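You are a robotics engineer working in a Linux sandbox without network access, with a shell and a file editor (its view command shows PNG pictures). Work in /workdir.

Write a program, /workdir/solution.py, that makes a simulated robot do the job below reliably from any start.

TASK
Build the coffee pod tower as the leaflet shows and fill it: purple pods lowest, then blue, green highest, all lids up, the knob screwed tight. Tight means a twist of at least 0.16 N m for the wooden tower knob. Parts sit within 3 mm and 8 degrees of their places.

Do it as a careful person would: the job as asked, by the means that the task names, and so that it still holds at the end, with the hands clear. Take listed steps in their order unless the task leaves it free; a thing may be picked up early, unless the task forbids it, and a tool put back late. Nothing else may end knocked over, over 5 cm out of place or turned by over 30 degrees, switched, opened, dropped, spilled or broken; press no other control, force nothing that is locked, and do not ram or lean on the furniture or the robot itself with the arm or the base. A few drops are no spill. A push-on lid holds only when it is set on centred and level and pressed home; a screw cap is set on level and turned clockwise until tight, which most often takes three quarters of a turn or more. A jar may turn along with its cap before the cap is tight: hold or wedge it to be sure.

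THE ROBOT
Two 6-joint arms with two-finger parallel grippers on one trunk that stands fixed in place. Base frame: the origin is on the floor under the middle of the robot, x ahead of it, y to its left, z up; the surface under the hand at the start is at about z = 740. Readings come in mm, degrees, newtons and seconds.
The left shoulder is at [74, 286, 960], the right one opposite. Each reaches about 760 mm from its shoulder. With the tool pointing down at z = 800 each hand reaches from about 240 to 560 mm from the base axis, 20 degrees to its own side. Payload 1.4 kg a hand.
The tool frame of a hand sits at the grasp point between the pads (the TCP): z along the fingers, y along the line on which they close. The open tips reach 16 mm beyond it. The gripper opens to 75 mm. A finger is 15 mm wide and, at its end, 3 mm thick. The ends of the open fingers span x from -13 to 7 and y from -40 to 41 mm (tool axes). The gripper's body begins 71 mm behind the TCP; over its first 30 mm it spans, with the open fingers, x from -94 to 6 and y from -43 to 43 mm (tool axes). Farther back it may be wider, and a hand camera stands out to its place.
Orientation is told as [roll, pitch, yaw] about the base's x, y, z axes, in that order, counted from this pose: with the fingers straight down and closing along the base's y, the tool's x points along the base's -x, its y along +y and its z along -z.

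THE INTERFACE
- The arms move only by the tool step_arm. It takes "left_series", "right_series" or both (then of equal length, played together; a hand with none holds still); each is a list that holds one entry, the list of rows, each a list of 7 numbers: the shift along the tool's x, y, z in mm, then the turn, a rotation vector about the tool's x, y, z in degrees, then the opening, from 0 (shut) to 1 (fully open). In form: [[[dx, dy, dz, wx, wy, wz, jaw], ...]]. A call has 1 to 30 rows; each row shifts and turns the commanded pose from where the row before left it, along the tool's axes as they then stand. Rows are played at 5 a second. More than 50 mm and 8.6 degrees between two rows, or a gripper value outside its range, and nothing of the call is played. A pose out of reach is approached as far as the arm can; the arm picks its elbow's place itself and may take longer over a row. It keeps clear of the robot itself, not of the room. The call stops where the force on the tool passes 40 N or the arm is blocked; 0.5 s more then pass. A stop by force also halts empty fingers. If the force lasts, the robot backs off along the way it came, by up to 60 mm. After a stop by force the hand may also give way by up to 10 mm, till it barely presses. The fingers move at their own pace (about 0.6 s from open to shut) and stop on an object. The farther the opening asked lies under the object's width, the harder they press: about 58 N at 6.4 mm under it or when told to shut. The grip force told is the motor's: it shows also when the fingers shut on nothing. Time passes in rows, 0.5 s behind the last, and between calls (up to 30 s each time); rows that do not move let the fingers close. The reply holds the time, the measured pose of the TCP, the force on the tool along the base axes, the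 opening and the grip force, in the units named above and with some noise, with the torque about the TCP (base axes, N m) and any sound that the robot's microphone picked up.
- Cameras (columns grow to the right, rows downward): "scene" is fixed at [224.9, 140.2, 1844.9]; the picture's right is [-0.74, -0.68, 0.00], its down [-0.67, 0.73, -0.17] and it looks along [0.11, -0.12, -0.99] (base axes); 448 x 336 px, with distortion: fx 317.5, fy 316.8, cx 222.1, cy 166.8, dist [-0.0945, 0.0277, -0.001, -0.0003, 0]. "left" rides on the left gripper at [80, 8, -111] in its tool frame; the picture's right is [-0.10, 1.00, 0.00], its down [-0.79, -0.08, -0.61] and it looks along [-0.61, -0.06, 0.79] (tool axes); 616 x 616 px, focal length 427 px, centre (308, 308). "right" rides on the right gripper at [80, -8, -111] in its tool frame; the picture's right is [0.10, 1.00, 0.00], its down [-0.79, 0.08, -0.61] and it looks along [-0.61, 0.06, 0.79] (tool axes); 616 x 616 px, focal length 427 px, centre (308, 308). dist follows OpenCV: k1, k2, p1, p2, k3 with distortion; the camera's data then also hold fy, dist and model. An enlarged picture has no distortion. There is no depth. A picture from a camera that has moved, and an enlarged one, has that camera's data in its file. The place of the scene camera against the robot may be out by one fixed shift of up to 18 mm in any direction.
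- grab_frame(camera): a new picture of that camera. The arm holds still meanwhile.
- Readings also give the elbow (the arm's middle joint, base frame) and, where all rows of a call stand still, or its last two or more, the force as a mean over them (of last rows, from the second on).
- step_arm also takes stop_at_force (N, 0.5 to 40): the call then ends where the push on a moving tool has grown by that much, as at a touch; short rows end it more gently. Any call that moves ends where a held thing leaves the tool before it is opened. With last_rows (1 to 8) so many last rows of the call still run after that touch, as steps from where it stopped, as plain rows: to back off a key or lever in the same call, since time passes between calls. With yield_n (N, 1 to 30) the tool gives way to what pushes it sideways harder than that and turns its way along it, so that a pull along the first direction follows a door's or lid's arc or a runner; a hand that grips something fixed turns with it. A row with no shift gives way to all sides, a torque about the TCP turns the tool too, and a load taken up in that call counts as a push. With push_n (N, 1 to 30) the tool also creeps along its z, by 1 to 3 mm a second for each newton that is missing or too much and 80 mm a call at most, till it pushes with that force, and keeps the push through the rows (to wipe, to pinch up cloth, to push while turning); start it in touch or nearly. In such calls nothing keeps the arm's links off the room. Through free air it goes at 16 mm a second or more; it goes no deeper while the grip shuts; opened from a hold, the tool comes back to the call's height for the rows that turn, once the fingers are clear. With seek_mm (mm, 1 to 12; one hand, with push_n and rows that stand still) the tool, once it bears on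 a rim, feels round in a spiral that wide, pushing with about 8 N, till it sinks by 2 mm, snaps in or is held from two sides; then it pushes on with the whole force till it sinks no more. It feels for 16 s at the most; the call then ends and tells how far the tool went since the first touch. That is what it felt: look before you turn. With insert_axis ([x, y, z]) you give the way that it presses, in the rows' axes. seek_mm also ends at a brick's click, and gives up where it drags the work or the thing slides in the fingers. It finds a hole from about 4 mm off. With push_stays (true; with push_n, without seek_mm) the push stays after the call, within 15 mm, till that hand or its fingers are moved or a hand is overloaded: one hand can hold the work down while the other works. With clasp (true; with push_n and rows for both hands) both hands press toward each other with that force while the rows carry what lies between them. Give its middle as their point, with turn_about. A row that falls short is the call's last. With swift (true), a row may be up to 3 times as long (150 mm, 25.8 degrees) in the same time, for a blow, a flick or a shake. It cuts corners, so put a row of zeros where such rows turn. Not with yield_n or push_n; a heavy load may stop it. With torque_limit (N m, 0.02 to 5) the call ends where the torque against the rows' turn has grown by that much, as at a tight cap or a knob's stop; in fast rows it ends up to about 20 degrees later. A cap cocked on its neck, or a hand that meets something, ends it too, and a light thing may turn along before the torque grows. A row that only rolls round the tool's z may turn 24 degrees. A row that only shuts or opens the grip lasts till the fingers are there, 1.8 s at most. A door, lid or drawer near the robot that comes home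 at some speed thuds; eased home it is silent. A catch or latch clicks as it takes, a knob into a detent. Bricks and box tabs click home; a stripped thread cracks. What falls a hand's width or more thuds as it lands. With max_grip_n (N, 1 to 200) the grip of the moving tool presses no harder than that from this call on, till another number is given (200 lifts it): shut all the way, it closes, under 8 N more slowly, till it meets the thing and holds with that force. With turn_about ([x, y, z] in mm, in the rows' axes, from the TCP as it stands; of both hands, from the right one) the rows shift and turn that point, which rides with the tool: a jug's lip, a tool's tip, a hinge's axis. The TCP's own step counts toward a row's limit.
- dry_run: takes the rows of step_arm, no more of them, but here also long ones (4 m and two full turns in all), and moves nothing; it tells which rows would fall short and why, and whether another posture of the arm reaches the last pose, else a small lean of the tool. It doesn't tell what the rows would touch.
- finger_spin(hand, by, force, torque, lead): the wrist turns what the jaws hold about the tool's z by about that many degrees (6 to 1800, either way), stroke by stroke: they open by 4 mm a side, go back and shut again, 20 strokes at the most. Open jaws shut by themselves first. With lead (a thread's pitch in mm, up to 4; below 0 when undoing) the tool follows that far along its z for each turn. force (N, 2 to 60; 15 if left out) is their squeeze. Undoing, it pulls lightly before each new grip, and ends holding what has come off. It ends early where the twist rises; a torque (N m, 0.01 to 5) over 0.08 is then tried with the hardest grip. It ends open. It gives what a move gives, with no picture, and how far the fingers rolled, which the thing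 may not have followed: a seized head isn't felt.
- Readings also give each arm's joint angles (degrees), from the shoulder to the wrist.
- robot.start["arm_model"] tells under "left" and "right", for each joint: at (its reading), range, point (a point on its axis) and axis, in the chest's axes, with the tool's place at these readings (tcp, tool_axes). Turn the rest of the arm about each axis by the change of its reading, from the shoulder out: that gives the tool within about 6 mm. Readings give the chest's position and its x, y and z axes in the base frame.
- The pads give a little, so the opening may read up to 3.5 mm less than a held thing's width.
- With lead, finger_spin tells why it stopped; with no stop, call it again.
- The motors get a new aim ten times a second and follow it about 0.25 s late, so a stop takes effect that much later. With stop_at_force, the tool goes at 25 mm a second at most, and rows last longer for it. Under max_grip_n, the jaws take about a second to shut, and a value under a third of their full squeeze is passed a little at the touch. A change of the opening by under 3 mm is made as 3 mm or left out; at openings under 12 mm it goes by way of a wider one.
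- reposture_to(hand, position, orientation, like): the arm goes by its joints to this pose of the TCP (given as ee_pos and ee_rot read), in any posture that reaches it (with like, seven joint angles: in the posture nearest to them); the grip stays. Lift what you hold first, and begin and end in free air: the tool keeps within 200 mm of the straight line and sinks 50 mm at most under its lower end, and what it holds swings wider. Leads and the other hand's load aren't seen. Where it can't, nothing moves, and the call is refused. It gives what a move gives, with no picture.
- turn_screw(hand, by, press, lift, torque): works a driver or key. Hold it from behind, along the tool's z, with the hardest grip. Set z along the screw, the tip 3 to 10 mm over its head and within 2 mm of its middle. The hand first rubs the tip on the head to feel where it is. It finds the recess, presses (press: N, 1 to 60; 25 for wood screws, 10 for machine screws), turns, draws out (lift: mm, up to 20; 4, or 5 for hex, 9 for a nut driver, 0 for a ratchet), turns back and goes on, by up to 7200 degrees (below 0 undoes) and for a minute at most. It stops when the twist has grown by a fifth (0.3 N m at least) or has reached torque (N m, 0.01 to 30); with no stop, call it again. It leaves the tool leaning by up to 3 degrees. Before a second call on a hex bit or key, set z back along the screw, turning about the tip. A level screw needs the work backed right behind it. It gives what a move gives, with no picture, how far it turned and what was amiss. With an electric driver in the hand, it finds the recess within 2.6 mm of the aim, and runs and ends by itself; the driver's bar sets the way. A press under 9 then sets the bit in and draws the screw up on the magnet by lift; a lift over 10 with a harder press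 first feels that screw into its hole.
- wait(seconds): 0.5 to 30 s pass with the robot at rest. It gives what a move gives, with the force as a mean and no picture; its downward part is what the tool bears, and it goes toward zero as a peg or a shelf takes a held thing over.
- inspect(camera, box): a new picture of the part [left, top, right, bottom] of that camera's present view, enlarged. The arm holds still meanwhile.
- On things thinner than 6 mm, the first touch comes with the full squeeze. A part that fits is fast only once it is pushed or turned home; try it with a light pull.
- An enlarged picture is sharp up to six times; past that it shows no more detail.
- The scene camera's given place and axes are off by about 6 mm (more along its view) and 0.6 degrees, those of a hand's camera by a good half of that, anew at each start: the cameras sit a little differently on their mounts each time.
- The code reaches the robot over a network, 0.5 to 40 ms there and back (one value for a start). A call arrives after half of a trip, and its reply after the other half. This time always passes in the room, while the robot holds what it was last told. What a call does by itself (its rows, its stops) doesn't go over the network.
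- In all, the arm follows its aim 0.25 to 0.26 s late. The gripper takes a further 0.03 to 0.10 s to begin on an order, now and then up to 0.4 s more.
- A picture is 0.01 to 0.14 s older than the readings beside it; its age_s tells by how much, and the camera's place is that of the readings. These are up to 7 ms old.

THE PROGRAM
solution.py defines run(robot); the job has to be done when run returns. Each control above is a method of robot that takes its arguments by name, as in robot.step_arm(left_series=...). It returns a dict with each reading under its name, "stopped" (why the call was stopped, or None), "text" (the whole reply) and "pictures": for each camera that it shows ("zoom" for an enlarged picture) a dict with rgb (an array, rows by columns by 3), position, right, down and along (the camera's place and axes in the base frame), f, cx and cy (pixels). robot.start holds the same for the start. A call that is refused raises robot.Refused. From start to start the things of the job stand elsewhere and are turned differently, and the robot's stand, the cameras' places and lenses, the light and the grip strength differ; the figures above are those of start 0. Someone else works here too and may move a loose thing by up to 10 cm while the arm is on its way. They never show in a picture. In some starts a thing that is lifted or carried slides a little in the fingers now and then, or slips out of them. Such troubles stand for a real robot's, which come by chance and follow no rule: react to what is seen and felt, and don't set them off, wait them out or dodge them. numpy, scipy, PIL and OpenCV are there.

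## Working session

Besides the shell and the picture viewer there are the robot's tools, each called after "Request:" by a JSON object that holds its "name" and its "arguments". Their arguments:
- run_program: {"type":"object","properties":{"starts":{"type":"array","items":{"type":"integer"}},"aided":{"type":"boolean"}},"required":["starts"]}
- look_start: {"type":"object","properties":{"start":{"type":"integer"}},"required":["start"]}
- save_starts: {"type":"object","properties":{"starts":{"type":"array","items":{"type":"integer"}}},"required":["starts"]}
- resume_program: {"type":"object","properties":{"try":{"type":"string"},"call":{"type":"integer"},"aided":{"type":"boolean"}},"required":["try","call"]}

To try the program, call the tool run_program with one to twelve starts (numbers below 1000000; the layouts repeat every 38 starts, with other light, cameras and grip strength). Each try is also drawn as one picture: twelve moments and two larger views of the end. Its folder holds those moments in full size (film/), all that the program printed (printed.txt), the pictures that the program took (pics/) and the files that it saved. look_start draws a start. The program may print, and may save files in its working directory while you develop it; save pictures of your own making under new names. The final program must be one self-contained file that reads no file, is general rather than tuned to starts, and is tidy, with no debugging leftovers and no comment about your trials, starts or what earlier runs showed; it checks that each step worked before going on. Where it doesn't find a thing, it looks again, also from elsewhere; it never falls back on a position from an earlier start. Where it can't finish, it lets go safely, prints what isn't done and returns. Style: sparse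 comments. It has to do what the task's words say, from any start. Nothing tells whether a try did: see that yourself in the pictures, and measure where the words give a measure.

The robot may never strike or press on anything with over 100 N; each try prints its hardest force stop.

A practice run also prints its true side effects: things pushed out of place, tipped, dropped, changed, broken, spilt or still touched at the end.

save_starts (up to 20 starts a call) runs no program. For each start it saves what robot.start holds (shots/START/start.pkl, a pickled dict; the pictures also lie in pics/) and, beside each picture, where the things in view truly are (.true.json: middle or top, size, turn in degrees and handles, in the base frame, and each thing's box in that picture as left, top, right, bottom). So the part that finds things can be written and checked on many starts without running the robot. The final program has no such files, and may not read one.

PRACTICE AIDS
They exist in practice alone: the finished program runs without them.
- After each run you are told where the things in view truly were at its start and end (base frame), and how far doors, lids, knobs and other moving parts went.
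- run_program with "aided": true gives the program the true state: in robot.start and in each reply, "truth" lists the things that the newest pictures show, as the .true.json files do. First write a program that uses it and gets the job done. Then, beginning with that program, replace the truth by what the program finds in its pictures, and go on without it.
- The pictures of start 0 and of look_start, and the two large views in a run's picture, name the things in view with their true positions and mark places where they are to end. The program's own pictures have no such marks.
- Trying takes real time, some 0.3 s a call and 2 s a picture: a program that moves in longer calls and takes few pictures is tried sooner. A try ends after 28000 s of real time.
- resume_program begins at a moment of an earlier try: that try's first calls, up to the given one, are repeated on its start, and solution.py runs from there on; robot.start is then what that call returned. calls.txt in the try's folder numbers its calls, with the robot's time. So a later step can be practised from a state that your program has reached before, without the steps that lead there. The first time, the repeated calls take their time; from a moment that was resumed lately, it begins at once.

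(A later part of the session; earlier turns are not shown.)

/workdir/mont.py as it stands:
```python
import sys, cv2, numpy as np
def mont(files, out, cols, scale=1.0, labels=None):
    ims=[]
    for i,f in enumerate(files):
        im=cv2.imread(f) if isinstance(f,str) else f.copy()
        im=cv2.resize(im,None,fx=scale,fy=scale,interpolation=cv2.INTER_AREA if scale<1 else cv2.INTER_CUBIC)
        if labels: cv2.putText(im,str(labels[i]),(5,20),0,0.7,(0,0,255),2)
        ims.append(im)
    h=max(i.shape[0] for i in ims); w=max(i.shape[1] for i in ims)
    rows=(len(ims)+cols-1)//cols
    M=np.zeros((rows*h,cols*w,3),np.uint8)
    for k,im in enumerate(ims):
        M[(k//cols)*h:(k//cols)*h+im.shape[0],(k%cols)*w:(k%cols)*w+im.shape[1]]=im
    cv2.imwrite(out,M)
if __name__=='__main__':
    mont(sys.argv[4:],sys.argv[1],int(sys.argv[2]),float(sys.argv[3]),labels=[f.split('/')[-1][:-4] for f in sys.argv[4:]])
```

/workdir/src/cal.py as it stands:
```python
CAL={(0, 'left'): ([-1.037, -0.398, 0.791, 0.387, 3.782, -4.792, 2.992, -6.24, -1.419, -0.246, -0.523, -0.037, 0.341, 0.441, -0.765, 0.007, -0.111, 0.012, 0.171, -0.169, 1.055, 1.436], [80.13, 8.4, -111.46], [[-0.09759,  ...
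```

```bash
cd /workdir; sed -n 1,420p src/f_job.py
```

```text
# How a part is held: the height on it, the tool's point there, opening, force, the part's width and the tool's tilts.
Grasp = namedtuple('Grasp', 'height point opening force width tilts')
GRASP = {
    'pod': Grasp(43, (-2, 0, 0), 64, 12, 49.6, (0, -10, -20, -30, -40)),
    'sleeve': Grasp(33, (0, 0, 5), 36, 15, 19.1, (-20, -30, -40)),
    'washer': Grasp(2.5, (1.5, 0, 13), 44, 15, 24.8, (0, -10, -20)),
    'knob': Grasp(21, (1, 0, 4), 54, 30, 33.8, (0, -10, -20)),
    'tier': Grasp(3, (7, 0, 16), 56, 200, 44.2, (-40,)),
}
Plan = namedtuple('Plan', 'cost arm thing hold index')
YAWS = np.arange(-180, 180, 10.)
HOVER = 50.
# Bearing, radius, twist and tilt of the first pictures, all taken from above the post.
SURVEY = [(-25, 280, 0, 0), (-52, 290, -12, 0), (-48, 400, 25, -18), (-15, 400, -25, -18), (-25, 220, 35, 5),
          (5, 280, 0, 0), (15, 400, 20, -18), (35, 300, -40, 0), (15, 220, 10, 5), (58, 250, 0, 2)]
# Outward and sideways shifts by which a part feels for its hole.
FEEL = [(0, 0), (-2.5, 0), (2.5, 0), (0, 2.2), (0, -2.2), (-4.5, 0)]
# How a load may have sunk, tipped and turned in the fingers.
SLIPS = [(0, 0, 0), (0, 0, 2.5), (0, 0, -2.5), (4, 0, 0), (0, 6, 0), (0, -6, 0), (8, 0, 0), (0, 13, 0), (0, -13, 0), (4, 8, 0), (4, -8, 0), (13, 0, 0)]
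# How far a seated part may seem to be aside, too high and tipped.
SEATED = {'pod': (4, 4, 7), 'sleeve': (8, 8, 7), 'washer': (7, 6, 7), 'knob': (7, 13, 10), 'tier': (0, 0, 0)}
ANGLES = [(-105, 0), (-60, 0), (-45, -30), (0, -40), (45, -30), (0, 20), (60, 0), (105, 0)]


def grips(thing):
    """Sets of stances from which the thing can be taken; within a set it comes to sit alike in the hand."""
    grasp = GRASP[thing.kind]
    if thing.kind == 'tier':
        rings = seats(thing, grasp.height)
        yaws = bearing(thing.p - rings) + np.arange(-45, 46, 15)[:, None]
        return [stances(rings + 2.5 * heading(yaw), grasp.point, yaw, tilt) for yaw in yaws for tilt in grasp.tilts]
    return [stances(thing.point(grasp.height), grasp.point, YAWS, tilt) for tilt in grasp.tilts]


def landings(load, target):
    """Stances that bring the load to the target."""
    tilt = deg(np.arctan2(load.R[0, 2], -load.R[2, 2]))
    if load.kind == 'tier':
        return stances(target.p, load.p, bearing(target.R[:, 0]) - bearing(aim(0, tilt) @ load.R[:, 0]) + np.arange(0, 360, 90), tilt)
    return stances(target.p, load.p, YAWS, tilt)


class Job:
    def __init__(self, robot):
        self.robot = robot
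        self.arms = self.left, self.right = [Planner(robot, name) for name in ('left', 'right')]
        self.loose, self.tower, self.lost = [], [], []
        self.ground = self.site = None
        self.out = list(self.arms)
        self.doubt = self.tight = False
        self.rng = np.random.default_rng(0)

    # What is known

    def foot(self):
        return next((thing for thing in self.tower + self.loose if thing.kind == 'foot'), None)

    def solids(self, but=None):
        solids = [solid for thing in self.tower + self.loose if thing is not but for solid in thing.solids()]
        return solids if self.foot() else solids + [(*AREA.mean(0), 900, TIP - 4)]

    def missing(self):
        return Counter(PARTS) - Counter(str(thing) for thing in self.tower + self.loose + [arm.load for arm in self.arms])

    def top(self):
        """The highest tier, or the foot, with what stands on it."""
        return self.tower[max(k for k, thing in enumerate(self.tower) if thing.kind in ('foot', 'tier')):]

    def threaded(self, thing):
        return bool(self.tower) and apart(thing.p, self.tower[0].p) < 12

    def places(self, kind):
        """Where the next part of this kind belongs."""
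        top, foot = self.top(), self.tower[0]
        if kind == 'pod':
            return [Thing(kind, p) for p in seats(top[0], DISC) if all(apart(p, thing.p) > 20 for thing in top)]
        below = [thing for thing in top if thing.kind != 'pod'][-1]
        return [Thing(kind, at(foot.p, below.p[2] + (16 if below is foot else below.height)), foot.R)]

    def hinders(self, p, thing):
        """Whether the thing at p would be in the way of the foot or of the work at the tower."""
        foot = self.foot()
        way = np.linspace(foot.p, foot.p if self.tower else self.site, 15)
        return apart(p[..., None, :], way).min(-1) < foot.radius + thing.radius + (26 if thing.height > 30 else 6)

    # Moving and looking

    def park(self, arm):
        arm.travel(arm.unpolar([65 * arm.side, 200, 1010, 0, 0]), self.solids())
        self.out.remove(arm)

    def move(self, arm, stance):
        for other in [other for other in self.out if other is not arm]:
            self.park(other)
        self.out = [arm]
        arm.travel(stance, self.solids())

    def look(self, arm, p=None, *wishes):
        """A picture from where the arm is, or of the point p."""
        if p is not None:
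            self.move(arm, arm.viewpoint(p, self.solids(), *wishes))
        arm.play([], rest=1)
        held = [arm.load.set_in(*arm.tool())] if arm.load else []
        return View(arm, self.robot.grab_frame(camera=arm.name)['pictures'][arm.name], self.tower + self.loose + held)

    def explore(self):
        survey = Survey(self.arms)
        for arm in self.arms:
            arm.anchor()
        for arm in self.arms:
            for angle, radius, twist, tilt in SURVEY:
                self.move(arm, arm.unpolar([angle * arm.side, radius, 1000, twist * arm.side, tilt]))
                survey.add(self.look(arm))
        survey.calibrate()
        survey.review()
        survey.calibrate()
        self.loose = survey.things()
        self.search('foot', 'tier')
        self.ground = Ground(survey.views, self.loose)
        Planner.rear = self.ground.back + 25
        for arm in self.arms[::-1]:
            things = sorted((thing for thing in self.loose if thing.kind in ('pod', 'tier')), key=lambda thing: abs(apart(thing.p, arm.base) - 340))
            for k, angles in enumerate(ANGLES):
                view = self.look(arm, things[k % 2].point(20), *angles, 210)
                survey.add(view)
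                self.refresh(view)
        survey.calibrate()
        self.loose = survey.things()
        self.search(*PARTS)

    def fresh(self, view, name, but=None, **where):
        """Things of this name in the view that aren't on the map."""
        found = [thing for thing in view.find(name.split()[-1], **where) if str(thing) == name]
        return [thing for thing in found if not any(thing.same(other) for other in self.tower + self.loose if other is not but)
                and (not self.ground or thing.p[0] < self.ground.back + 40)]

    def refresh(self, view, wanted=None):
        """Follows up the loose things in view that have been moved, and the wanted one to the millimetre."""
        for thing in list(self.loose):
            fitted, seen, share = view.follow(thing, CLOSE[thing.kind])
            if seen > .3 and share > .5:
                if thing is wanted:
                    thing.take_pose(fitted)
            elif seen > .5 or thing is wanted:
                view.things.remove(thing)
                found = self.fresh(view, str(thing), thing, near=thing.p, within=130)
                if found:
                    thing.take_pose(min(found, key=lambda other: apart(other.p, thing.p)))
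                    thing.take_pose(view.follow(thing, CLOSE[thing.kind])[0])
                elif thing is wanted:
                    self.loose.remove(thing)
                    self.lost.append(thing.p)
                    raise Trouble(f'the {thing} is not where it was')
                view.things.append(thing)

    def search(self, *needed):
        """Looks round the places where things were lost, and all over the table for what is needed."""
        grid = [np.array([x, y, 0.]) for k, x in enumerate((330, 530)) for y in np.arange(-400, 700, 175)[::1 - 2 * k]]
        points = [p + d for p in self.lost for d in (0, *70 * heading(np.array([0, 120, 240])))]
        close = len(points)
        self.lost = []
        for k, p in enumerate(points + [p + self.rng.uniform(-50, 50, 3) for p in 2 * grid]):
            if not self.missing() or k >= close and not Counter(needed) - Counter(map(str, self.loose)):
                break
            arm = min(self.arms, key=lambda arm: apart(p, arm.base))
            try:
                view = self.look(arm, at(p, TABLE), self.rng.uniform(-45, 45), 0, 270)
            except Trouble:
                continue
            self.refresh(view)
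            for name, count in self.missing().items():
                self.loose += self.fresh(view, name)[:count]

    def align(self, view):
        """How far the top of the tower seems shifted in this view; None where it doesn't show well."""
        top = self.top()
        fitted = view.fit(top, (3, 3, 1.5, .05, .05, .3), (7, 4, 2))
        seen, share = np.transpose([view.match(thing) for thing in fitted])
        if seen.sum() > .3 and seen @ share > .45 * seen.sum():
            return fitted[-1].p - top[-1].p

    # Planning

    def entry(self, target):
        """How far above the target a part first meets what takes it."""
        return TIP - target.p[2] if self.threaded(target) else 9.

    def landing(self, arm, load, targets):
        """Cost, stance and target of the best way to set the load down."""
        ways = []
        for target in targets:
            # The post ends in the hand before a sleeve is down; from there the sleeve slides.
            short = max(TIP - 96 - target.p[2], 0) if load.kind == 'sleeve' and self.threaded(target) else 0
            options = lifted(landings(load, target), short)
            cost, k = arm.rate(options, self.solids(), GRASP[load.kind].opening, self.entry(target) - short + 22)
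            ways.append((cost, lifted(options[k], -short), target))
        return min(ways, key=lambda way: way[0])

    def plan(self, thing, targets):
        """The best way to bring the thing to one of the targets with one grip."""
        best, opening = Plan(np.inf, None, thing, 0, 0), GRASP[thing.kind].opening
        for arm in self.arms:
            for hold, options in enumerate(grips(thing)):
                p, R = pose(options)
                tips = np.array([p + R @ [x, y * (opening / 2 + 2), 16] for x in (-5, 7) for y in (-1, 0, 1)])
                rim = np.maximum(self.ground.rim(tips), 4 * (tips[..., 2] - TABLE - 13)).min(0)
                cost, k = arm.rate(options, self.solids(thing), opening, self.rise(thing), np.clip(8 - rim, 0, None) / 2)
                if cost < best.cost:
                    cost += self.landing(arm, thing.seen_from(*pose(options[k])), targets)[0]
                    if cost < best.cost:
                        best = Plan(cost, arm, thing, hold, k)
        return best

    def rise(self, thing):
        return max(HOVER, self.entry(thing) + 22)

    def spots(self, thing, arms):
        """Free places for the thing that are handy for these arms, the best first."""
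        points = self.ground.points[::3, ::3].reshape(-1, 3).copy()
        points[:, 2] = self.ground.level(points)
        free = np.min([apart(points, other.p) - other.radius for other in self.loose + self.tower if other is not thing], 0) - thing.radius
        cost = np.clip(45 - free, 0, None) / 15 + np.clip(170 - apart(points, self.site), 0, None) / 25
        for arm in arms:
            cost += np.square((apart(points, arm.base) - 350) / 120)
        good = (self.ground.room(points) > thing.radius + 8) & (free > 14) & ~self.hinders(points, thing) & (apart(points, thing.p) > 40)
        chosen = []
        for p in points[good][np.argsort(cost[good])]:
            if len(chosen) < 12 and all(apart(p, other.p) > 35 for other in chosen):
                chosen.append(Thing(thing.kind, p, turn(2, rad(bearing(thing.R[:, 0]))), thing.colour))
        return chosen

    def relay(self, things, targets=None):
        """A plan and a spot by way of which one of the things can get to the targets."""
        for thing in things:
            for spot in self.spots(thing, self.arms):
                if not targets or self.plan(spot, targets).arm:
                    plan = self.plan(thing, [spot])
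                    if plan.arm:
                        return plan, spot
        raise Trouble(f'there is no way to move the {things[0]}')

    # Handling

    def holds(self, arm):
        if arm.load and arm.opening() < .6 * GRASP[arm.load.kind].width:
            self.lost.append(arm.load.set_in(*arm.tool()).p)
            arm.load = None
            arm.grip(40)
        return bool(arm.load)

    def keeps(self, arm):
        load = arm.load
        if not self.holds(arm):
            raise Trouble(f'the {load} has slipped out')

    def take(self, plan):
        _, arm, thing, hold, index = plan
        grasp, planned = GRASP[thing.kind], thing.p
        arm.grip(grasp.opening, 200)
        if thing.kind == 'tier':
            self.refresh(self.look(arm, thing.point(10), 0, -10, 200), thing)
        if apart(planned, thing.p) < 8:
            self.move(arm, lifted(grips(thing)[hold][index], HOVER))
            arm.trim(1.5, tries=2)
            self.refresh(self.look(arm), thing)
        if apart(planned, thing.p) >= 8:
            raise Trouble(f'the {thing} has been moved')
        p, R = pose(grips(thing)[hold][index])
        arm.go(p + HOVER * UP, R)
        if arm.sink(p, R) > 5:
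            arm.go(p + HOVER * UP, R)
            raise Trouble(f'the fingers met something over the {thing}')
        if abs(arm.grip(0, grasp.force) - grasp.width) > 3:
            arm.grip(grasp.opening)
            arm.go(p + HOVER * UP, R)
            raise Trouble(f'the {thing} is not held properly')
        now, axes = arm.tool()
        arm.load = thing.seen_from(now + axes[:, 1] * ((p - now) @ axes[:, 1]), axes)
        self.loose.remove(thing)
        arm.go(p + self.rise(thing) * UP, R, 14)

    def gauge(self, view):
        """How the load sits in the hand, if the picture shows that."""
        arm, best, least = view.arm, None, .42
        p, R = arm.tool(view.q)
        pads = R @ GRASP[arm.load.kind].point
        for drop, tilt, yaw in SLIPS:
            if least < .68 and (arm.load.kind == 'tier' or not yaw):
                swing = turn(2, rad(yaw)) @ spin(tilt * R[:, 1])
                guess = arm.load.set_in(p + pads - swing @ pads - drop * UP, swing @ R)
                held, _, share = view.follow(guess, (3, 3, 3, 2, 2, 2), [(5, 3, 2), (10, 7, 4, 3, 2)])
                if share > least:
                    best, least = held.seen_from(p, R), share + .02
        return best

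    def sight(self, arm, hover, target):
        """How far the post stands from its place, as it shows while the hand moves across it."""
        lines, loads = [], []
        for side in (1, -1, 0):
            options = hover + side * np.arange(80, -1, -10)[:, None] * [*heading(hover[3] + 90), 0, 0]
            stance = options[np.argmax(arm.reach(options) > 3)]
            if lines:
                arm.go(*pose(stance))
            else:
                self.move(arm, stance)
            arm.trim(2, True, 2 - len(lines) % 2)
            self.keeps(arm)
            view = self.look(arm)
            load = self.gauge(view)
            loads += [load] * bool(load)
            view.hide((load or arm.load).set_in(*arm.tool()).skin())
            self.doubt = True
            lines.append(view.post(self.tower[0], target.p[2]))
            self.doubt = False
        if not loads:
            self.doubt = True
            raise Trouble(f'the {arm.load} sits badly in the hand')
        loads = [load for load in loads if norm(load.p - loads[-1].p) < 1.5]
        arm.load = arm.load.moved(np.mean([load.p for load in loads], 0), Rot.from_matrix([load.R for load in loads]).mean().as_matrix())
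        across, offsets = map(np.array, zip(*lines))
        shift = np.linalg.solve(across.T @ across + .005 * np.eye(3), across.T @ offsets)
        if norm(shift) > 12 or np.abs(across @ shift - offsets).max() > 2:
            self.doubt = True
            raise Trouble('the post is not where it was')
        return shift + .6 * across[-1] * (offsets[-1] - across[-1] @ shift)

    def exact(self, arm, hover, target, in_tower):
        """The tool's pose that brings the load to the target, as both show from above it."""
        if in_tower and target.kind in ('tier', 'sleeve'):
            shift = self.sight(arm, hover, target)
        else:
            self.move(arm, hover)
            arm.trim(1.5, True, 3)
            self.keeps(arm)
            view = self.look(arm)
            arm.load = self.gauge(view) or arm.load
            shift = self.align(view) if in_tower else None
        R = arm.tool()[1]
        R = spin(deg(np.cross(R @ arm.load.R[:, 2], target.R[:, 2]))) @ R
        if target.kind == 'tier':
            R = turn(2, rad(wrap(bearing(target.R[:, 0]) - bearing(R @ arm.load.R[:, 0]), 90))) @ R
        return target.p + (0 if shift is None else shift) - R @ arm.load.p, R

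    def enter(self, arm, p, R, depth):
        """Feels round p, where the load meets what takes it, till it goes in; returns where it did."""
        side = at(R[:, 1], 0)
        for k, (out, across) in enumerate(FEEL):
            q = p + out * np.cross(side, UP) + across * side
            arm.go(q + (12 if k else 22) * UP, R)
            arm.sink(q + 4 * UP, R)
            arm.trim()
            if arm.sink(q - (depth + .5) * UP, R, 4, 4) < depth / 2 + .5:
                return q
            arm.go(at(arm.tool(arm.goal)[0], p[2] + 10), R)
        raise Trouble(f'the {arm.load} did not go in')

    def square(self, arm, p, R, taper):
        """Works the tier over the post's taper, keeping each small shift or twist that lets it sink deeper."""
        side = at(R[:, 1], 0)
        moves = cycle([(-1.7, 0, 0), (1.7, 0, 0), (0, 0, 4), (0, 0, -4), (0, 1.4, 0), (0, -1.4, 0)])
        move, best, least = np.zeros(3), np.zeros(3), np.inf
        for k in range(15):
            out, across, twist = best + move
            axes = turn(2, rad(twist)) @ R
            q = p + out * np.cross(side, UP) + across * side + (R - axes) @ arm.load.p
            if k:
                arm.go(at(q, taper + 13), axes, 8)
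            arm.sink(at(q, taper + 4), axes)
            arm.trim(.4)
            left = arm.sink(at(q, taper - 14), axes, 3, 4)
            if left < 3:
                return
            if left < least - .8:
                best, least = best + move, left
                if k:
                    continue
            move = np.array(next(moves))
        raise Trouble('the tier does not go onto the square of the post')

    def lower(self, arm, target, p, R):
        """Brings the load down as far as the hand can."""
        entry, kind = self.entry(target), target.kind
        p = self.enter(arm, p + entry * UP, R, 4.5 if kind == 'knob' else 9) - entry * UP
        if kind == 'tier':
            self.square(arm, p, R, p[2] + entry - 20)
        if kind in ('tier', 'sleeve', 'washer'):
            arm.slide(p[2] - .5 + (kind == 'sleeve') * max(entry - 96, 0), 15)

    def put(self, arm, targets, in_tower=False):
        """Sets the load down at one of the targets, and returns that one."""
        load = arm.load
        cost, stance, target = self.landing(arm, load, targets)
        if np.isinf(cost):
            raise Trouble(f'the {load} cannot be set down')
        rise = self.entry(target) + 22
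        p, R = self.exact(arm, lifted(stance, rise), target, in_tower)
        try:
            if in_tower:
                self.doubt = True
                self.lower(arm, target, p, R)
                self.doubt = False
            else:
                arm.go(p + rise * UP, R)
                arm.sink(p - .5 * UP, R)
            self.keeps(arm)
            arm.load = None
            arm.grip(GRASP[load.kind].opening)
        finally:
            now, axes = arm.tool(arm.goal)
            arm.go(at(now, p[2] + rise), axes)
        return Thing(load.kind, target.p, target.R, load.colour)

    def shelve(self, plan, spot):
        self.take(plan)
        self.loose.append(self.put(plan.arm, [spot]))

    def unload(self):
        for arm in self.arms:
```

```bash
cd /workdir; sed -n 421,900p src/f_job.py; cat src/dbg.py; cat res.py; cat vw.py
```

```text
            if self.holds(arm):
                self.loose.append(self.put(arm, self.spots(arm.load.set_in(*arm.tool()), [arm])))

    def confirm(self, arm, target):
        """Looks whether the part sits in its place, and notes where it is."""
        kind = target.kind
        wishes = [None] * (kind in ('pod', 'washer', 'knob')) + [(0, -10, 220), (45, -10, 220), (-45, -10, 220)]
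        self.loose.append(target)
        for wish in wishes:
            view = self.look(arm, target.point(target.height), *wish) if wish else self.look(arm)
            shift = None if kind == 'tier' else self.align(view)
            expected = target.p + (0 if shift is None else shift)
            spread = {'pod': (3, 3, 2, 3, 3, .01), 'tier': (4, 4, 2, .3, .3, 3), 'knob': (2, 2, 5, 3, 3, .01)}.get(kind, (2, 2, 2, .5, .5, .01))
            for dz in np.arange(6 * (kind == 'knob'), self.entry(target), 6):
                fitted, seen, share = view.follow(target.moved(expected + dz * UP), spread)
                if seen > .3 and share > .55:
                    off = fitted.p - expected
                    if kind == 'tier' and abs(off[2]) < 4:
                        self.shift_tower(target, fitted)
                        target.p, target.R = at(fitted.p, target.p[2]), turn(2, rad(bearing(fitted.R[:, 0])))
                    elif (np.abs([norm(off[:2]), off[2], fitted.lean()]) < SEATED[kind]).all():
                        target.p = target.p + at(off, 0) * (kind == 'pod')
                    else:
                        target.p, target.R = target.p + off, fitted.R
                        raise Trouble(f'the {target} sits wrongly')
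                    self.tower.append(self.loose.pop())
                    return
        self.lost.append(self.loose.pop().p)
        raise Trouble(f'the {target} is not in its place')

    # The foot

    def at_post(self, p, twist=0., back=0., tilt=-40.):
        yaw = bearing(p - self.left.base) + twist
        return np.array([*at(p - back * heading(yaw), TIP - 57), yaw, tilt])

    def reach_post(self, foot):
        arm, planned = self.left, foot.p
        arm.grip(44, 200)
        self.move(arm, self.at_post(foot.p, 0, 70, -25))
        self.refresh(self.look(arm), foot)
        if apart(planned, foot.p) > 8:
            raise Trouble('the foot has been moved')
        arm.go(*pose(self.at_post(foot.p, 0, 30)), 12)
        arm.trim(2, True, 3)
        arm.go(*pose(self.at_post(foot.p)), 12)
        arm.trim(.8)

    def leave_post(self, p):
        self.left.grip(44)
        self.left.go(*pose(self.at_post(p)), 12)
        self.left.go(*pose(self.at_post(p, 0, 70, -25)), 14)

    def carry_foot(self, foot):
        """Takes the foot by its post and sets it down where both arms can work at it."""
        arm = self.left
        self.reach_post(foot)
        try:
            if not POST - 1.5 < arm.grip(0, 200) < 1.5 * POST:
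                raise Trouble('the post is not between the fingers')
            start = pose(self.at_post(foot.p))
            arm.go(start[0] + 35 * UP, start[1], 8)
            arm.trim(4, True, 4)
            for p in np.linspace(foot.p, self.site, int(apart(foot.p, self.site) / 45) + 2)[1:]:
                arm.steer(*arm.tool(arm.goal), .5)
                arm.go(*pose(lifted(self.at_post(p), 35)), 10)
            arm.trim(2, True, 3)
            lag = arm.lag
            for part in np.linspace(.8, 0, 5):
                arm.lag = lag * min(2 * part, 1)
                arm.go(*pose(lifted(self.at_post(self.site), max(70 * part - 35, 0))), 3)
        finally:
            foot.p = at(arm.tool()[0], TABLE)
            self.leave_post(foot.p)

    def feel_post(self, foot):
        """Tells by the post's width in four directions how its faces are turned."""
        arm, yaws, widths = self.left, [], []
        self.reach_post(foot)
        for twist in (-33, -11, 11, 33):
            arm.go(*pose(self.at_post(foot.p, twist)), 14)
            arm.trim(.8)
            widths.append(arm.grip(0, 15))
            yaws.append(bearing(arm.tool()[1][:, 1]))
            arm.grip(30)
        self.leave_post(foot.p)
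        angles = np.arange(0, 90, .25)
        misses = POST * np.abs(heading(np.array(yaws) - angles[:, None])).sum(-1) - widths
        best = misses.std(1).argmin()
        if np.abs(misses[best]).max() > 1.2:
            raise Trouble('the post does not feel square')
        foot.R = turn(2, rad(angles[best]))

    def choose_site(self):
        points = self.ground.points.reshape(-1, 3)
        room = self.ground.room(points)
        good = (self.ground.outside(points) > 0) & (room > 82) & (apart(points, self.left.base) > 300)
        if not good.any():
            raise Trouble('there is no room for the tower')
        self.site = at(points[good][np.argmin(points[good, 0] - self.ground.rim(points[good]))], TABLE)

    # The steps

    def set_foot(self):
        self.unload()
        self.search('foot')
        foot = self.foot()
        if not foot:
            raise Trouble('the foot is not to be found')
        self.refresh(self.look(self.left, foot.point(10), 0, -10, 260), foot)
        strays = [thing for thing in self.loose if thing is not foot and self.hinders(thing.p, thing)]
        if strays:
            self.shelve(*self.relay(strays))
        elif apart(foot.p, self.site) > 14:
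            self.carry_foot(foot)
        else:
            self.feel_post(foot)
            self.refresh(self.look(self.left), foot)
            foot.p = self.site = at(foot.p, TABLE)
            self.loose.remove(foot)
            self.tower.append(foot)

    def add(self, name):
        targets = self.places(name.split()[-1])
        arm = next((arm for arm in self.arms if self.holds(arm)), None)
        if not arm or str(arm.load) != name or np.isinf(self.landing(arm, arm.load, targets)[0]):
            self.unload()
            self.search(name)
            things = [thing for thing in self.loose if str(thing) == name]
            if not things:
                raise Trouble(f'no {name} is to be found')
            things = [thing for thing in things if thing.p[2] > TABLE + 12] or things
            plan = min((self.plan(thing, targets) for thing in things), key=lambda plan: plan.cost + apart(plan.thing.p, self.site) / 150)
            if not plan.arm:
                return self.shelve(*self.relay(sorted(things, key=lambda thing: apart(thing.p, self.site)), targets))
            self.take(plan)
            arm = plan.arm
        self.confirm(arm, self.put(arm, targets, True))

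    def tighten(self):
        """Turns the knob clockwise, stroke by stroke, till it is down and twice withstands the twist."""
        arm, knob = self.left, self.tower[-1]
        twists = np.linspace(60, -60, 31)
        arcs = [stances(knob.point(23), (1, 0, 0), bearing(knob.p - arm.base) + twists, tilt) for tilt in (-10, -15, -20, -25)]
        reach = arm.reach(lifted(np.array(arcs), 12))
        k = np.argmax((reach > 4).sum(1))
        arc = arcs[k][reach[k] > 4]
        arm.grip(50, 200)
        self.move(arm, lifted(arc[0], 32))
        height, stops = 7., 0
        for _ in range(45):
            arm.trim(1)
            view = self.look(arm)
            self.tower.pop()
            shift = self.align(view)
            self.tower.append(knob)
            shift = np.zeros(3) if shift is None else shift
            fitted, _, share = view.follow(knob.moved(knob.p + shift + height * UP), (1, 1, 2, 1, 1, .01))
            if share > .5:
                height = np.clip(fitted.p[2] - knob.p[2] - shift[2], 0, 9)
            if stops >= 2 and height < 2.5:
                arm.go(*pose(lifted(arc[0], 32)))
                self.tight = True
                return
            way = arc + [*shift + (height - 4) * UP, 0, 0]
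            arm.sink(*pose(way[0]))
            arm.trim()
            if abs(arm.grip(0, 200) - GRASP['knob'].width) > 3:
                arm.grip(50)
                raise Trouble('the knob is not between the fingers')
            try:
                arm.play(arm.solve(*pose(lifted(way[1:], -1))), torque_limit=.25)
                stops = 0
            except Trouble:
                stops += 1
            arm.grip(50)
            done = np.abs(wrap(way[:, 3] - arm.stance()[3])).argmin()
            arm.play(arm.solve(*pose(lifted(way[:done + 1:2][::-1], 4))))
        raise Trouble('the knob does not get tight')

    def locate(self):
        """Finds the tower again where it may have been pushed."""
        self.unload()
        top = self.top()
        if top[0].kind == 'foot':
            self.loose, self.tower, self.doubt = self.loose + self.tower, [], False
            return
        for wishes in ((0, -10, 240), (40, -10, 290), (-40, -10, 350)):
            view = self.look(self.left, top[0].point(20), *wishes)
            view.things, best, least = [], None, .5
            for p in [top[0].p] + view.spot('disc', top[0].p[2], top[0].p, 130)[:2]:
                for yaw in (0, 10, -10, 20, -20, 30, -30, 40, -40):
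                    if least < .7:
                        group = [thing.seen_from(top[0].p, np.eye(3)).set_in(p, turn(2, rad(yaw))) for thing in top]
                        view.things = view.fit(group, (5, 5, .5, .05, .05, 5), (9, 5, 3, 2))
                        seen, share = np.transpose([view.match(thing) for thing in view.things])
                        if seen @ share > least * seen.sum():
                            best, least = view.things[0], seen @ share / seen.sum()
            if best:
                return self.shift_tower(top[0], best)
        raise Trouble('the tower is not to be found')

    def shift_tower(self, part, fitted):
        """Moves the whole tower on the map so that this part of it stands as fitted."""
        p, R = at(part.p, 0), turn(2, rad(wrap(bearing(fitted.R[:, 0]) - bearing(part.R[:, 0]), 90)))
        for thing in self.tower:
            thing.take_pose(thing.seen_from(p, np.eye(3)).set_in(at(fitted.p, 0), R))
        self.site, self.doubt = self.tower[0].p, False

    def step(self):
        if not self.tower:
            self.set_foot()
        elif self.doubt:
            self.locate()
        elif len(self.tower) < len(PARTS):
            self.add(PARTS[len(self.tower)])
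        else:
            self.tighten()

    def build(self):
        height = attempts = 0
        while not self.tight:
            try:
                self.step()
            except (Trouble, self.robot.Refused) as trouble:
                print(f'Trying again: {trouble}')
            attempts += 1
            if len(self.tower) > height:
                height, attempts, self.left.shunned, self.right.shunned = len(self.tower), 0, [], []
            if attempts > 20:
                raise Trouble('it failed too often')
        for arm in list(self.out):
            self.park(arm)

    def work(self):
        self.explore()
        self.choose_site()
        self.build()


def run(robot):
    job = Job(robot)
    try:
        job.work()
    except (Trouble, robot.Refused) as trouble:
        print(f'Not finished ({trouble})')


import pickle, traceback, time
np.set_printoptions(precision=1, suppress=True, linewidth=200)
NAMES = {'pod tower foot': 'foot', 'black tier': 'tier', 'chrome sleeve': 'sleeve'}
class Spy:
    def __init__(s, r): s.r = r; s.start = r.start; s.Refused = r.Refused; s.n = 0; s.f = open('spy.txt', 'w'); s.truth = []; s.pic = None; s.t = 0
    def note(s, *a):
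        s.f.write('## ' + ' '.join(map(str, a)) + '\n'); s.f.flush()
    def __getattr__(s, name):
        def call(**k):
            o = getattr(s.r, name)(**k); s.n += 1; h = 'right' if 'right_series' in k or k.get('hand') == 'right' else 'left'
            rows = k.get(h + '_series', [[]])[0]
            if name == 'grab_frame': s.truth = o.get('truth', []); s.pic = o['pictures'][k['camera']]
            t = f"{s.n} {name} {h[0]} rows {len(rows)} {np.sum(rows,0)[:6] if rows else ''} jaw {rows[-1][6] if rows else 0:.2f} { {a:b for a,b in k.items() if 'series' not in a} or '' }"
            if h + '_ee_pos' in o and name != 'grab_frame':
                s.t = o['time']; a = JOB[0].arms[h == 'right'] if JOB else None
                t += f" t {o['time']} F {o[h+'_force']} T {o[h+'_ft_torque'][2]} open {o[h+'_opening']} {o[h+'_gripper_force']} "
                if a:
                    keep = a.reply; a.reply = o; p, R = a.tool(); a.reply = keep; t += f"p {p} "
                t += str([l for l in o['text'].split('\n') if not l.startswith(('left_', 'right_', 'left joints allow', 'right joints allow', 'chest', 'time', 'stops so'))] or '')
            s.f.write(t + '\n'); s.f.flush(); return o
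        return call
JOB, LOG = [], []
def tup(t): return (t.kind, t.p.copy(), t.R.copy(), t.colour)
def show(x):
    if isinstance(x, Thing): return f'<{x} {x.p} lean {x.lean():.1f} yaw {bearing(x.R[:,0]):.1f}>'
    if isinstance(x, Plan): return f'plan({x.cost:.1f} {x.arm and x.arm.name} {show(x.thing)} {x.arm and x.arm.polar(grips(x.thing)[x.hold][x.index])})'
    if isinstance(x, Arm): return x.name
    if isinstance(x, View): return 'view'
    if isinstance(x, (list, tuple)): return '(' + ', '.join(show(y) for y in x[:6]) + ')'
    if isinstance(x, np.ndarray) and x.shape == (3, 3): return 'R'
    if isinstance(x, (float, np.floating)): return f'{x:.2f}'
    return str(x)
def trace(cls, name, enter=True):
    f = getattr(cls, name)
    def g(self, *a, **k):
        spy = JOB[0].robot
        if enter: spy.note('>', name, show(a))
        try: r = f(self, *a, **k)
        except Exception as e: spy.note('!', name, repr(e)); raise
        if r is not None: spy.note('<', name, show(r))
        return r
    setattr(cls, name, g)
for n in ('take', 'put', 'confirm', 'search', 'carry_foot', 'feel_post', 'add', 'tighten', 'exact', 'lower', 'relay', 'sight', 'enter', 'locate', 'gauge', 'square'): trace(Job, n)
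trace(Job, 'align', False); trace(Arm, 'sink'); trace(Arm, 'slide'); trace(View, 'post', False)
_look = Job.look
def look(self, arm, *a):
    v = _look(self, arm, *a); spy = self.robot; k = len(LOG)
    LOG.append(dict(n=spy.n, arm=arm.name, q=v.q, opening=v.opening, x=arm.x.copy(), fitted=arm.fitted, mount=arm.mount, base=arm.base, f=spy.pic['f'], truth=spy.truth,
                    things=[tup(t) for t in v.things], tower=len(self.tower), held=bool(arm.load), fits=[]))
    v.log = LOG[-1]; cv2.imwrite(f'v{k:03d}.png', spy.pic['rgb'][..., ::-1]); spy.note('view', k, arm.polar(arm.stance())); return v
Job.look = look
_follow = View.follow
def follow(self, thing, *a):
    r = _follow(self, thing, *a)
    if r[1] > 0 and hasattr(self, 'log') and self.log is LOG[-1]:
        self.log['fits'].append((tup(thing), tup(r[0]), r[1], r[2]))
        if JOB[0].site is not None and (norm(thing.point(thing.height / 2) - self.arm.tool(self.q)[0]) < 75 or thing.p[2] > TABLE + 10 or thing.kind == 'foot' or r[1] > .5 > r[2]):
            JOB[0].robot.note('   follow', show(r[0]), 'moved', r[0].p - thing.p, f'seen {r[1]:.2f} share {r[2]:.2f}')
    return r
View.follow = follow
_step = Job.step
def step(self):
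    state = dict(n=self.robot.n, step=len(self.tower), loose=[tup(t) for t in self.loose], tower=[tup(t) for t in self.tower], site=self.site, ground={k: v for k, v in self.ground.__dict__.items() if k != 'points'}, rear=Planner.rear,
                 out=[a.name for a in self.out], arms=[{k: v for k, v in a.__dict__.items() if k not in ('robot', 'reply', 'load')} for a in self.arms], loads=[a.load and tup(a.load) for a in self.arms],
                 doubt=self.doubt, lost=list(self.lost))
    STATES.append(pickle.loads(pickle.dumps(state))); self.robot.note('STATE', len(STATES) - 1, 'tower', state['step'], 'call', self.robot.n, 't', self.robot.t, 'cpu', round(time.process_time()))
    try: return _step(self)
    except Exception as e:
        print(f'[state {len(STATES) - 1} tower {len(self.tower)} call {self.robot.n} view {len(LOG)}]', end=' '); TROUBLES.append(1)
        if len(TROUBLES) > CAP: print(e); raise RuntimeError('debug cap')
        raise
TROUBLES, CAP = [], 8
Job.step = step
STATES = []
_run = run
_init = Job.__init__
def init(self, robot):
    _init(self, robot); JOB[:] = [self]
Job.__init__ = init
def run(robot):
    spy = Spy(robot); TROUBLES.clear(); LOG.clear(); STATES.clear(); JOB.clear()
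    try: _run(spy)
    except Exception: print(traceback.format_exc()[-900:])
    finally:
        pickle.dump((LOG, STATES), open('log.pkl', 'wb')); print('calls', spy.n, 'views', len(LOG), 'time', spy.t, 'cpu', round(time.process_time()), 'tower', len(JOB[0].tower))

def restore(self, robot, state):
    JOB[:] = [self]; self.robot = robot; self.arms = []
    for d in state['arms']:
        a = Planner.__new__(Planner); a.__dict__.update(d); a.robot, a.reply, a.load = robot, robot.start, None; self.arms.append(a)
    self.left, self.right = self.arms
    self.loose, self.tower, self.lost = [Thing(*t) for t in state['loose']], [Thing(*t) for t in state['tower']], []
    self.site, Planner.rear, self.tries, self.rng = state['site'], state['rear'], 0, np.random.default_rng(0)
    self.ground = Ground.__new__(Ground); self.ground.__dict__.update(state['ground']); self.out = [a for a in self.arms if a.name in state['out']]
    g = self.ground; n = np.int32((AREA[1] - AREA[0]) / 4)[::-1]
    g.points = at(AREA[0], TABLE + 2) + 4 * np.stack([*np.indices(n)[::-1], np.zeros(n)], -1)
    robot.n = state['n']
    self.doubt, self.tight, self.lost = state.get('doubt', False), False, state.get('lost', [])
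    for a, l in zip(self.arms, state.get('loads', [None, None])): a.load = l and Thing(*l)
def resume(self): self.build()
"""python res.py RUN STATE [extra files]: builds solution.py that resumes from this state."""
import pickle,sys,glob,base64,subprocess,zlib,os
run=glob.glob(f'/workdir/runs/{sys.argv[1]}*')[0]
st=pickle.load(open(run+'/states.pkl','rb'))[int(sys.argv[2])] if os.path.exists(run+'/states.pkl') else pickle.load(open(run+'/log.pkl','rb'))[1][int(sys.argv[2])]
st['ground']={k:v for k,v in st['ground'].items() if k!='points'}
if os.environ.get('NEWCAL'):
    X=pickle.load(open('view/cal.pkl','rb'))[0]
    for a in st['arms']: a['x']=X[a['name']]
open('src/state.py','w').write(f"import base64, zlib\nSTATE = pickle.loads(zlib.decompress(base64.b64decode({base64.b64encode(zlib.compress(pickle.dumps(st)))!r})))\nJob.__init__ = lambda self, robot: restore(self, robot, STATE)\nJob.work = resume\n")
subprocess.run(['./mk.sh','src/dbg.py','src/state.py',*sys.argv[3:]]); print(os.path.basename(run),'call',st['n'],st['step'])
from off import *
def views(run):
    run=glob.glob(f'/workdir/runs/{run}*')[0]; LOG,ST=pickle.load(open(run+'/log.pkl','rb'))
    def get(k):
        l=LOG[k]; a=Planner.__new__(Planner); a.x=l['x']; a.mount=l['mount']; a.base=l['base']; a.side=np.sign(a.base[1]); a.fitted=l['fitted']; a.name=l['arm']; a.joints=lambda:l['q']; a.opening=lambda:l['opening']
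        v=View(a,dict(rgb=cv2.imread(f'{run}/v{k:03d}.png')[...,::-1],f=l['f'],cx=308,cy=308),[Thing(*t) for t in l['things']]); v.log=l; return v
    return get,LOG,ST
def job(run,k):
    """An offline Job at a saved state; arms move in thought only."""
    import re
    d=glob.glob(f'/workdir/runs/{run}*')[0]; st=pickle.load(open(d+'/log.pkl','rb'))[1][k]; J=Job.__new__(Job); J.arms=[]
    for dd in st['arms']:
        a=Planner.__new__(Planner); a.__dict__.update(dd); a.load=None; a.reply={a.name+'_opening':75*a.jaw}; J.arms.append(a)
    J.left,J.right=J.arms; J.loose,J.tower,J.lost=[Thing(*t) for t in st['loose']],[Thing(*t) for t in st['tower']],[]
    J.site,Planner.rear,J.rng=st['site'],st['rear'],np.random.default_rng(0); J.ground=g=Ground.__new__(Ground); g.__dict__.update(st['ground']); J.out=[a for a in J.arms if a.name in st['out']]
    n=np.int32((AREA[1]-AREA[0])/4)[::-1]; g.points=at(AREA[0],TABLE+2)+4*np.stack([*np.indices(n)[::-1],np.zeros(n)],-1)
    for a,l in zip(J.arms,st['loads']): a.load=l and Thing(*l)
    return J
if __name__=='__main__':
    get,LOG,ST=views(sys.argv[1]); ims=[]; ks=list(map(int,sys.argv[2:])); sc=1.5 if len(ks)<=4 else 1
    for k in ks:
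        v=get(k); F=v.log['fits']
        im=draw(v,[Thing(*f[1]) for f in F[-25:] if f[3]>.5],sc,col=(0,255,0)); draw(v,[Thing(*f[1]) for f in F[-25:] if f[3]<=.5],sc,im=im); ims.append(im)
    mont(ims,'/workdir/view/m.png',2 if len(ks)<=4 else 3,1,labels=ks)
```

```bash
cd /workdir; ls runs | tail -8; cat runs/028_start5/printed.txt; grep -n "STATE" runs/028_start5/spy.txt | tail -12; cat off.py
```

```text
026_start1
027_start1
028_start2
028_start3
028_start4
028_start5
028_start6
028_start7
[state 7 tower 4 call 400 view 60] Trying again: the purple pod is not where it was
[state 25 tower 20 call 1328 view 127] Trying again: the knob did not go in
[state 27 tower 20 call 1357 view 130] Trying again: the knob is not where it was
[state 28 tower 20 call 1456 view 133] Trying again: the knob did not go in
[state 30 tower 20 call 1484 view 136] Trying again: the knob has been moved
calls 1832 views 160 time 2089.6 cpu 211 tower 21
1676:## STATE 21 tower 16 call 985 t 1194.8 cpu 175
1742:## STATE 22 tower 17 call 1025 t 1231.9 cpu 176
1812:## STATE 23 tower 18 call 1067 t 1278.7 cpu 183
1912:## STATE 24 tower 19 call 1125 t 1334.5 cpu 185
2076:## STATE 25 tower 20 call 1231 t 1427.0 cpu 187
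2228:## STATE 26 tower 20 call 1328 t 1506.8 cpu 189
2272:## STATE 27 tower 20 call 1351 t 1530.4 cpu 193
2286:## STATE 28 tower 20 call 1357 t 1539.9 cpu 193
2441:## STATE 29 tower 20 call 1456 t 1618.2 cpu 195
2485:## STATE 30 tower 20 call 1478 t 1639.6 cpu 199
2499:## STATE 31 tower 20 call 1484 t 1648.5 cpu 199
2574:## STATE 32 tower 21 call 1523 t 1682.3 cpu 201
import pickle,sys,glob,time,os
for f in ('a_kin','b_arm','c_plan','d_see','e_map','f_job'):
    if os.path.exists(f'/workdir/src/{f}.py'): exec(compile(open(f'/workdir/src/{f}.py').read(),f'/workdir/src/{f}.py','exec'))
from mont import mont
np.set_printoptions(precision=2,suppress=True,linewidth=220)
class Rb: pass
def load(path):
    D=pickle.load(open(path,'rb')); r=Rb(); r.start=D['start']; A={h:Planner(r,h) for h in ('left','right')}; V=[]
    for l in D['log']:
        if 'cam' in l:
            if l['cam']=='scene' or l['box'] is not None: continue
            l=dict(arm=l['cam'],reply=l['o'],pic=l['pic'],truth=l['o2']['truth'])
        a=A[l['arm']]; a.reply=l['reply']; v=View(a,l['pic']); v.truth=l['truth']; V.append(v)
    return D,A,V
def draw(v,things,scale=1.5,rows=430,col=(0,0,255),im=None):
    if im is None: im=cv2.resize(np.uint8(v.image[:rows,:,::-1]*(.6+.4*v.free[:rows,:,None])),None,fx=scale,fy=scale,interpolation=cv2.INTER_CUBIC)
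    for t in things:
        P=t.p+contour(t,v.p)[0]@t.R.T
        for uv in v.project(P): cv2.circle(im,tuple(np.int32(np.clip((uv+.5)*scale-.5,-1e4,1e4)*16)),12,col,-1,cv2.LINE_AA,4)
    return im
def survey(path):
    D,A,V=load(path); S=Survey([A['left'],A['right']])
    for v in V: S.add(v)
    return D,A,V,S
def devlog(path,s=0):
    g={}; exec(open('/workdir/src/cal.py').read(),g); r=Rb(); r.start=pickle.load(open(f'/workdir/shots/{s}/start.pkl','rb')); A={}
    for h in ('left','right'):
        a=A[h]=Planner(r,h); x,mp,mR=g['CAL'][s,h]; a.x=np.array(x); a.mount=(np.array(mp),np.array(mR)); a.fitted=True
    V=[]
    for l in pickle.load(open(path,'rb')):
        a=A[l['arm']]; a.joints=lambda l=l:l['q']; a.opening=lambda l=l:l['open']; v=View(a,l['pic']); v.tag=l['tag']; v.truth=l['truth']; v.tool=l['tool']; V.append(v)
    return V
```

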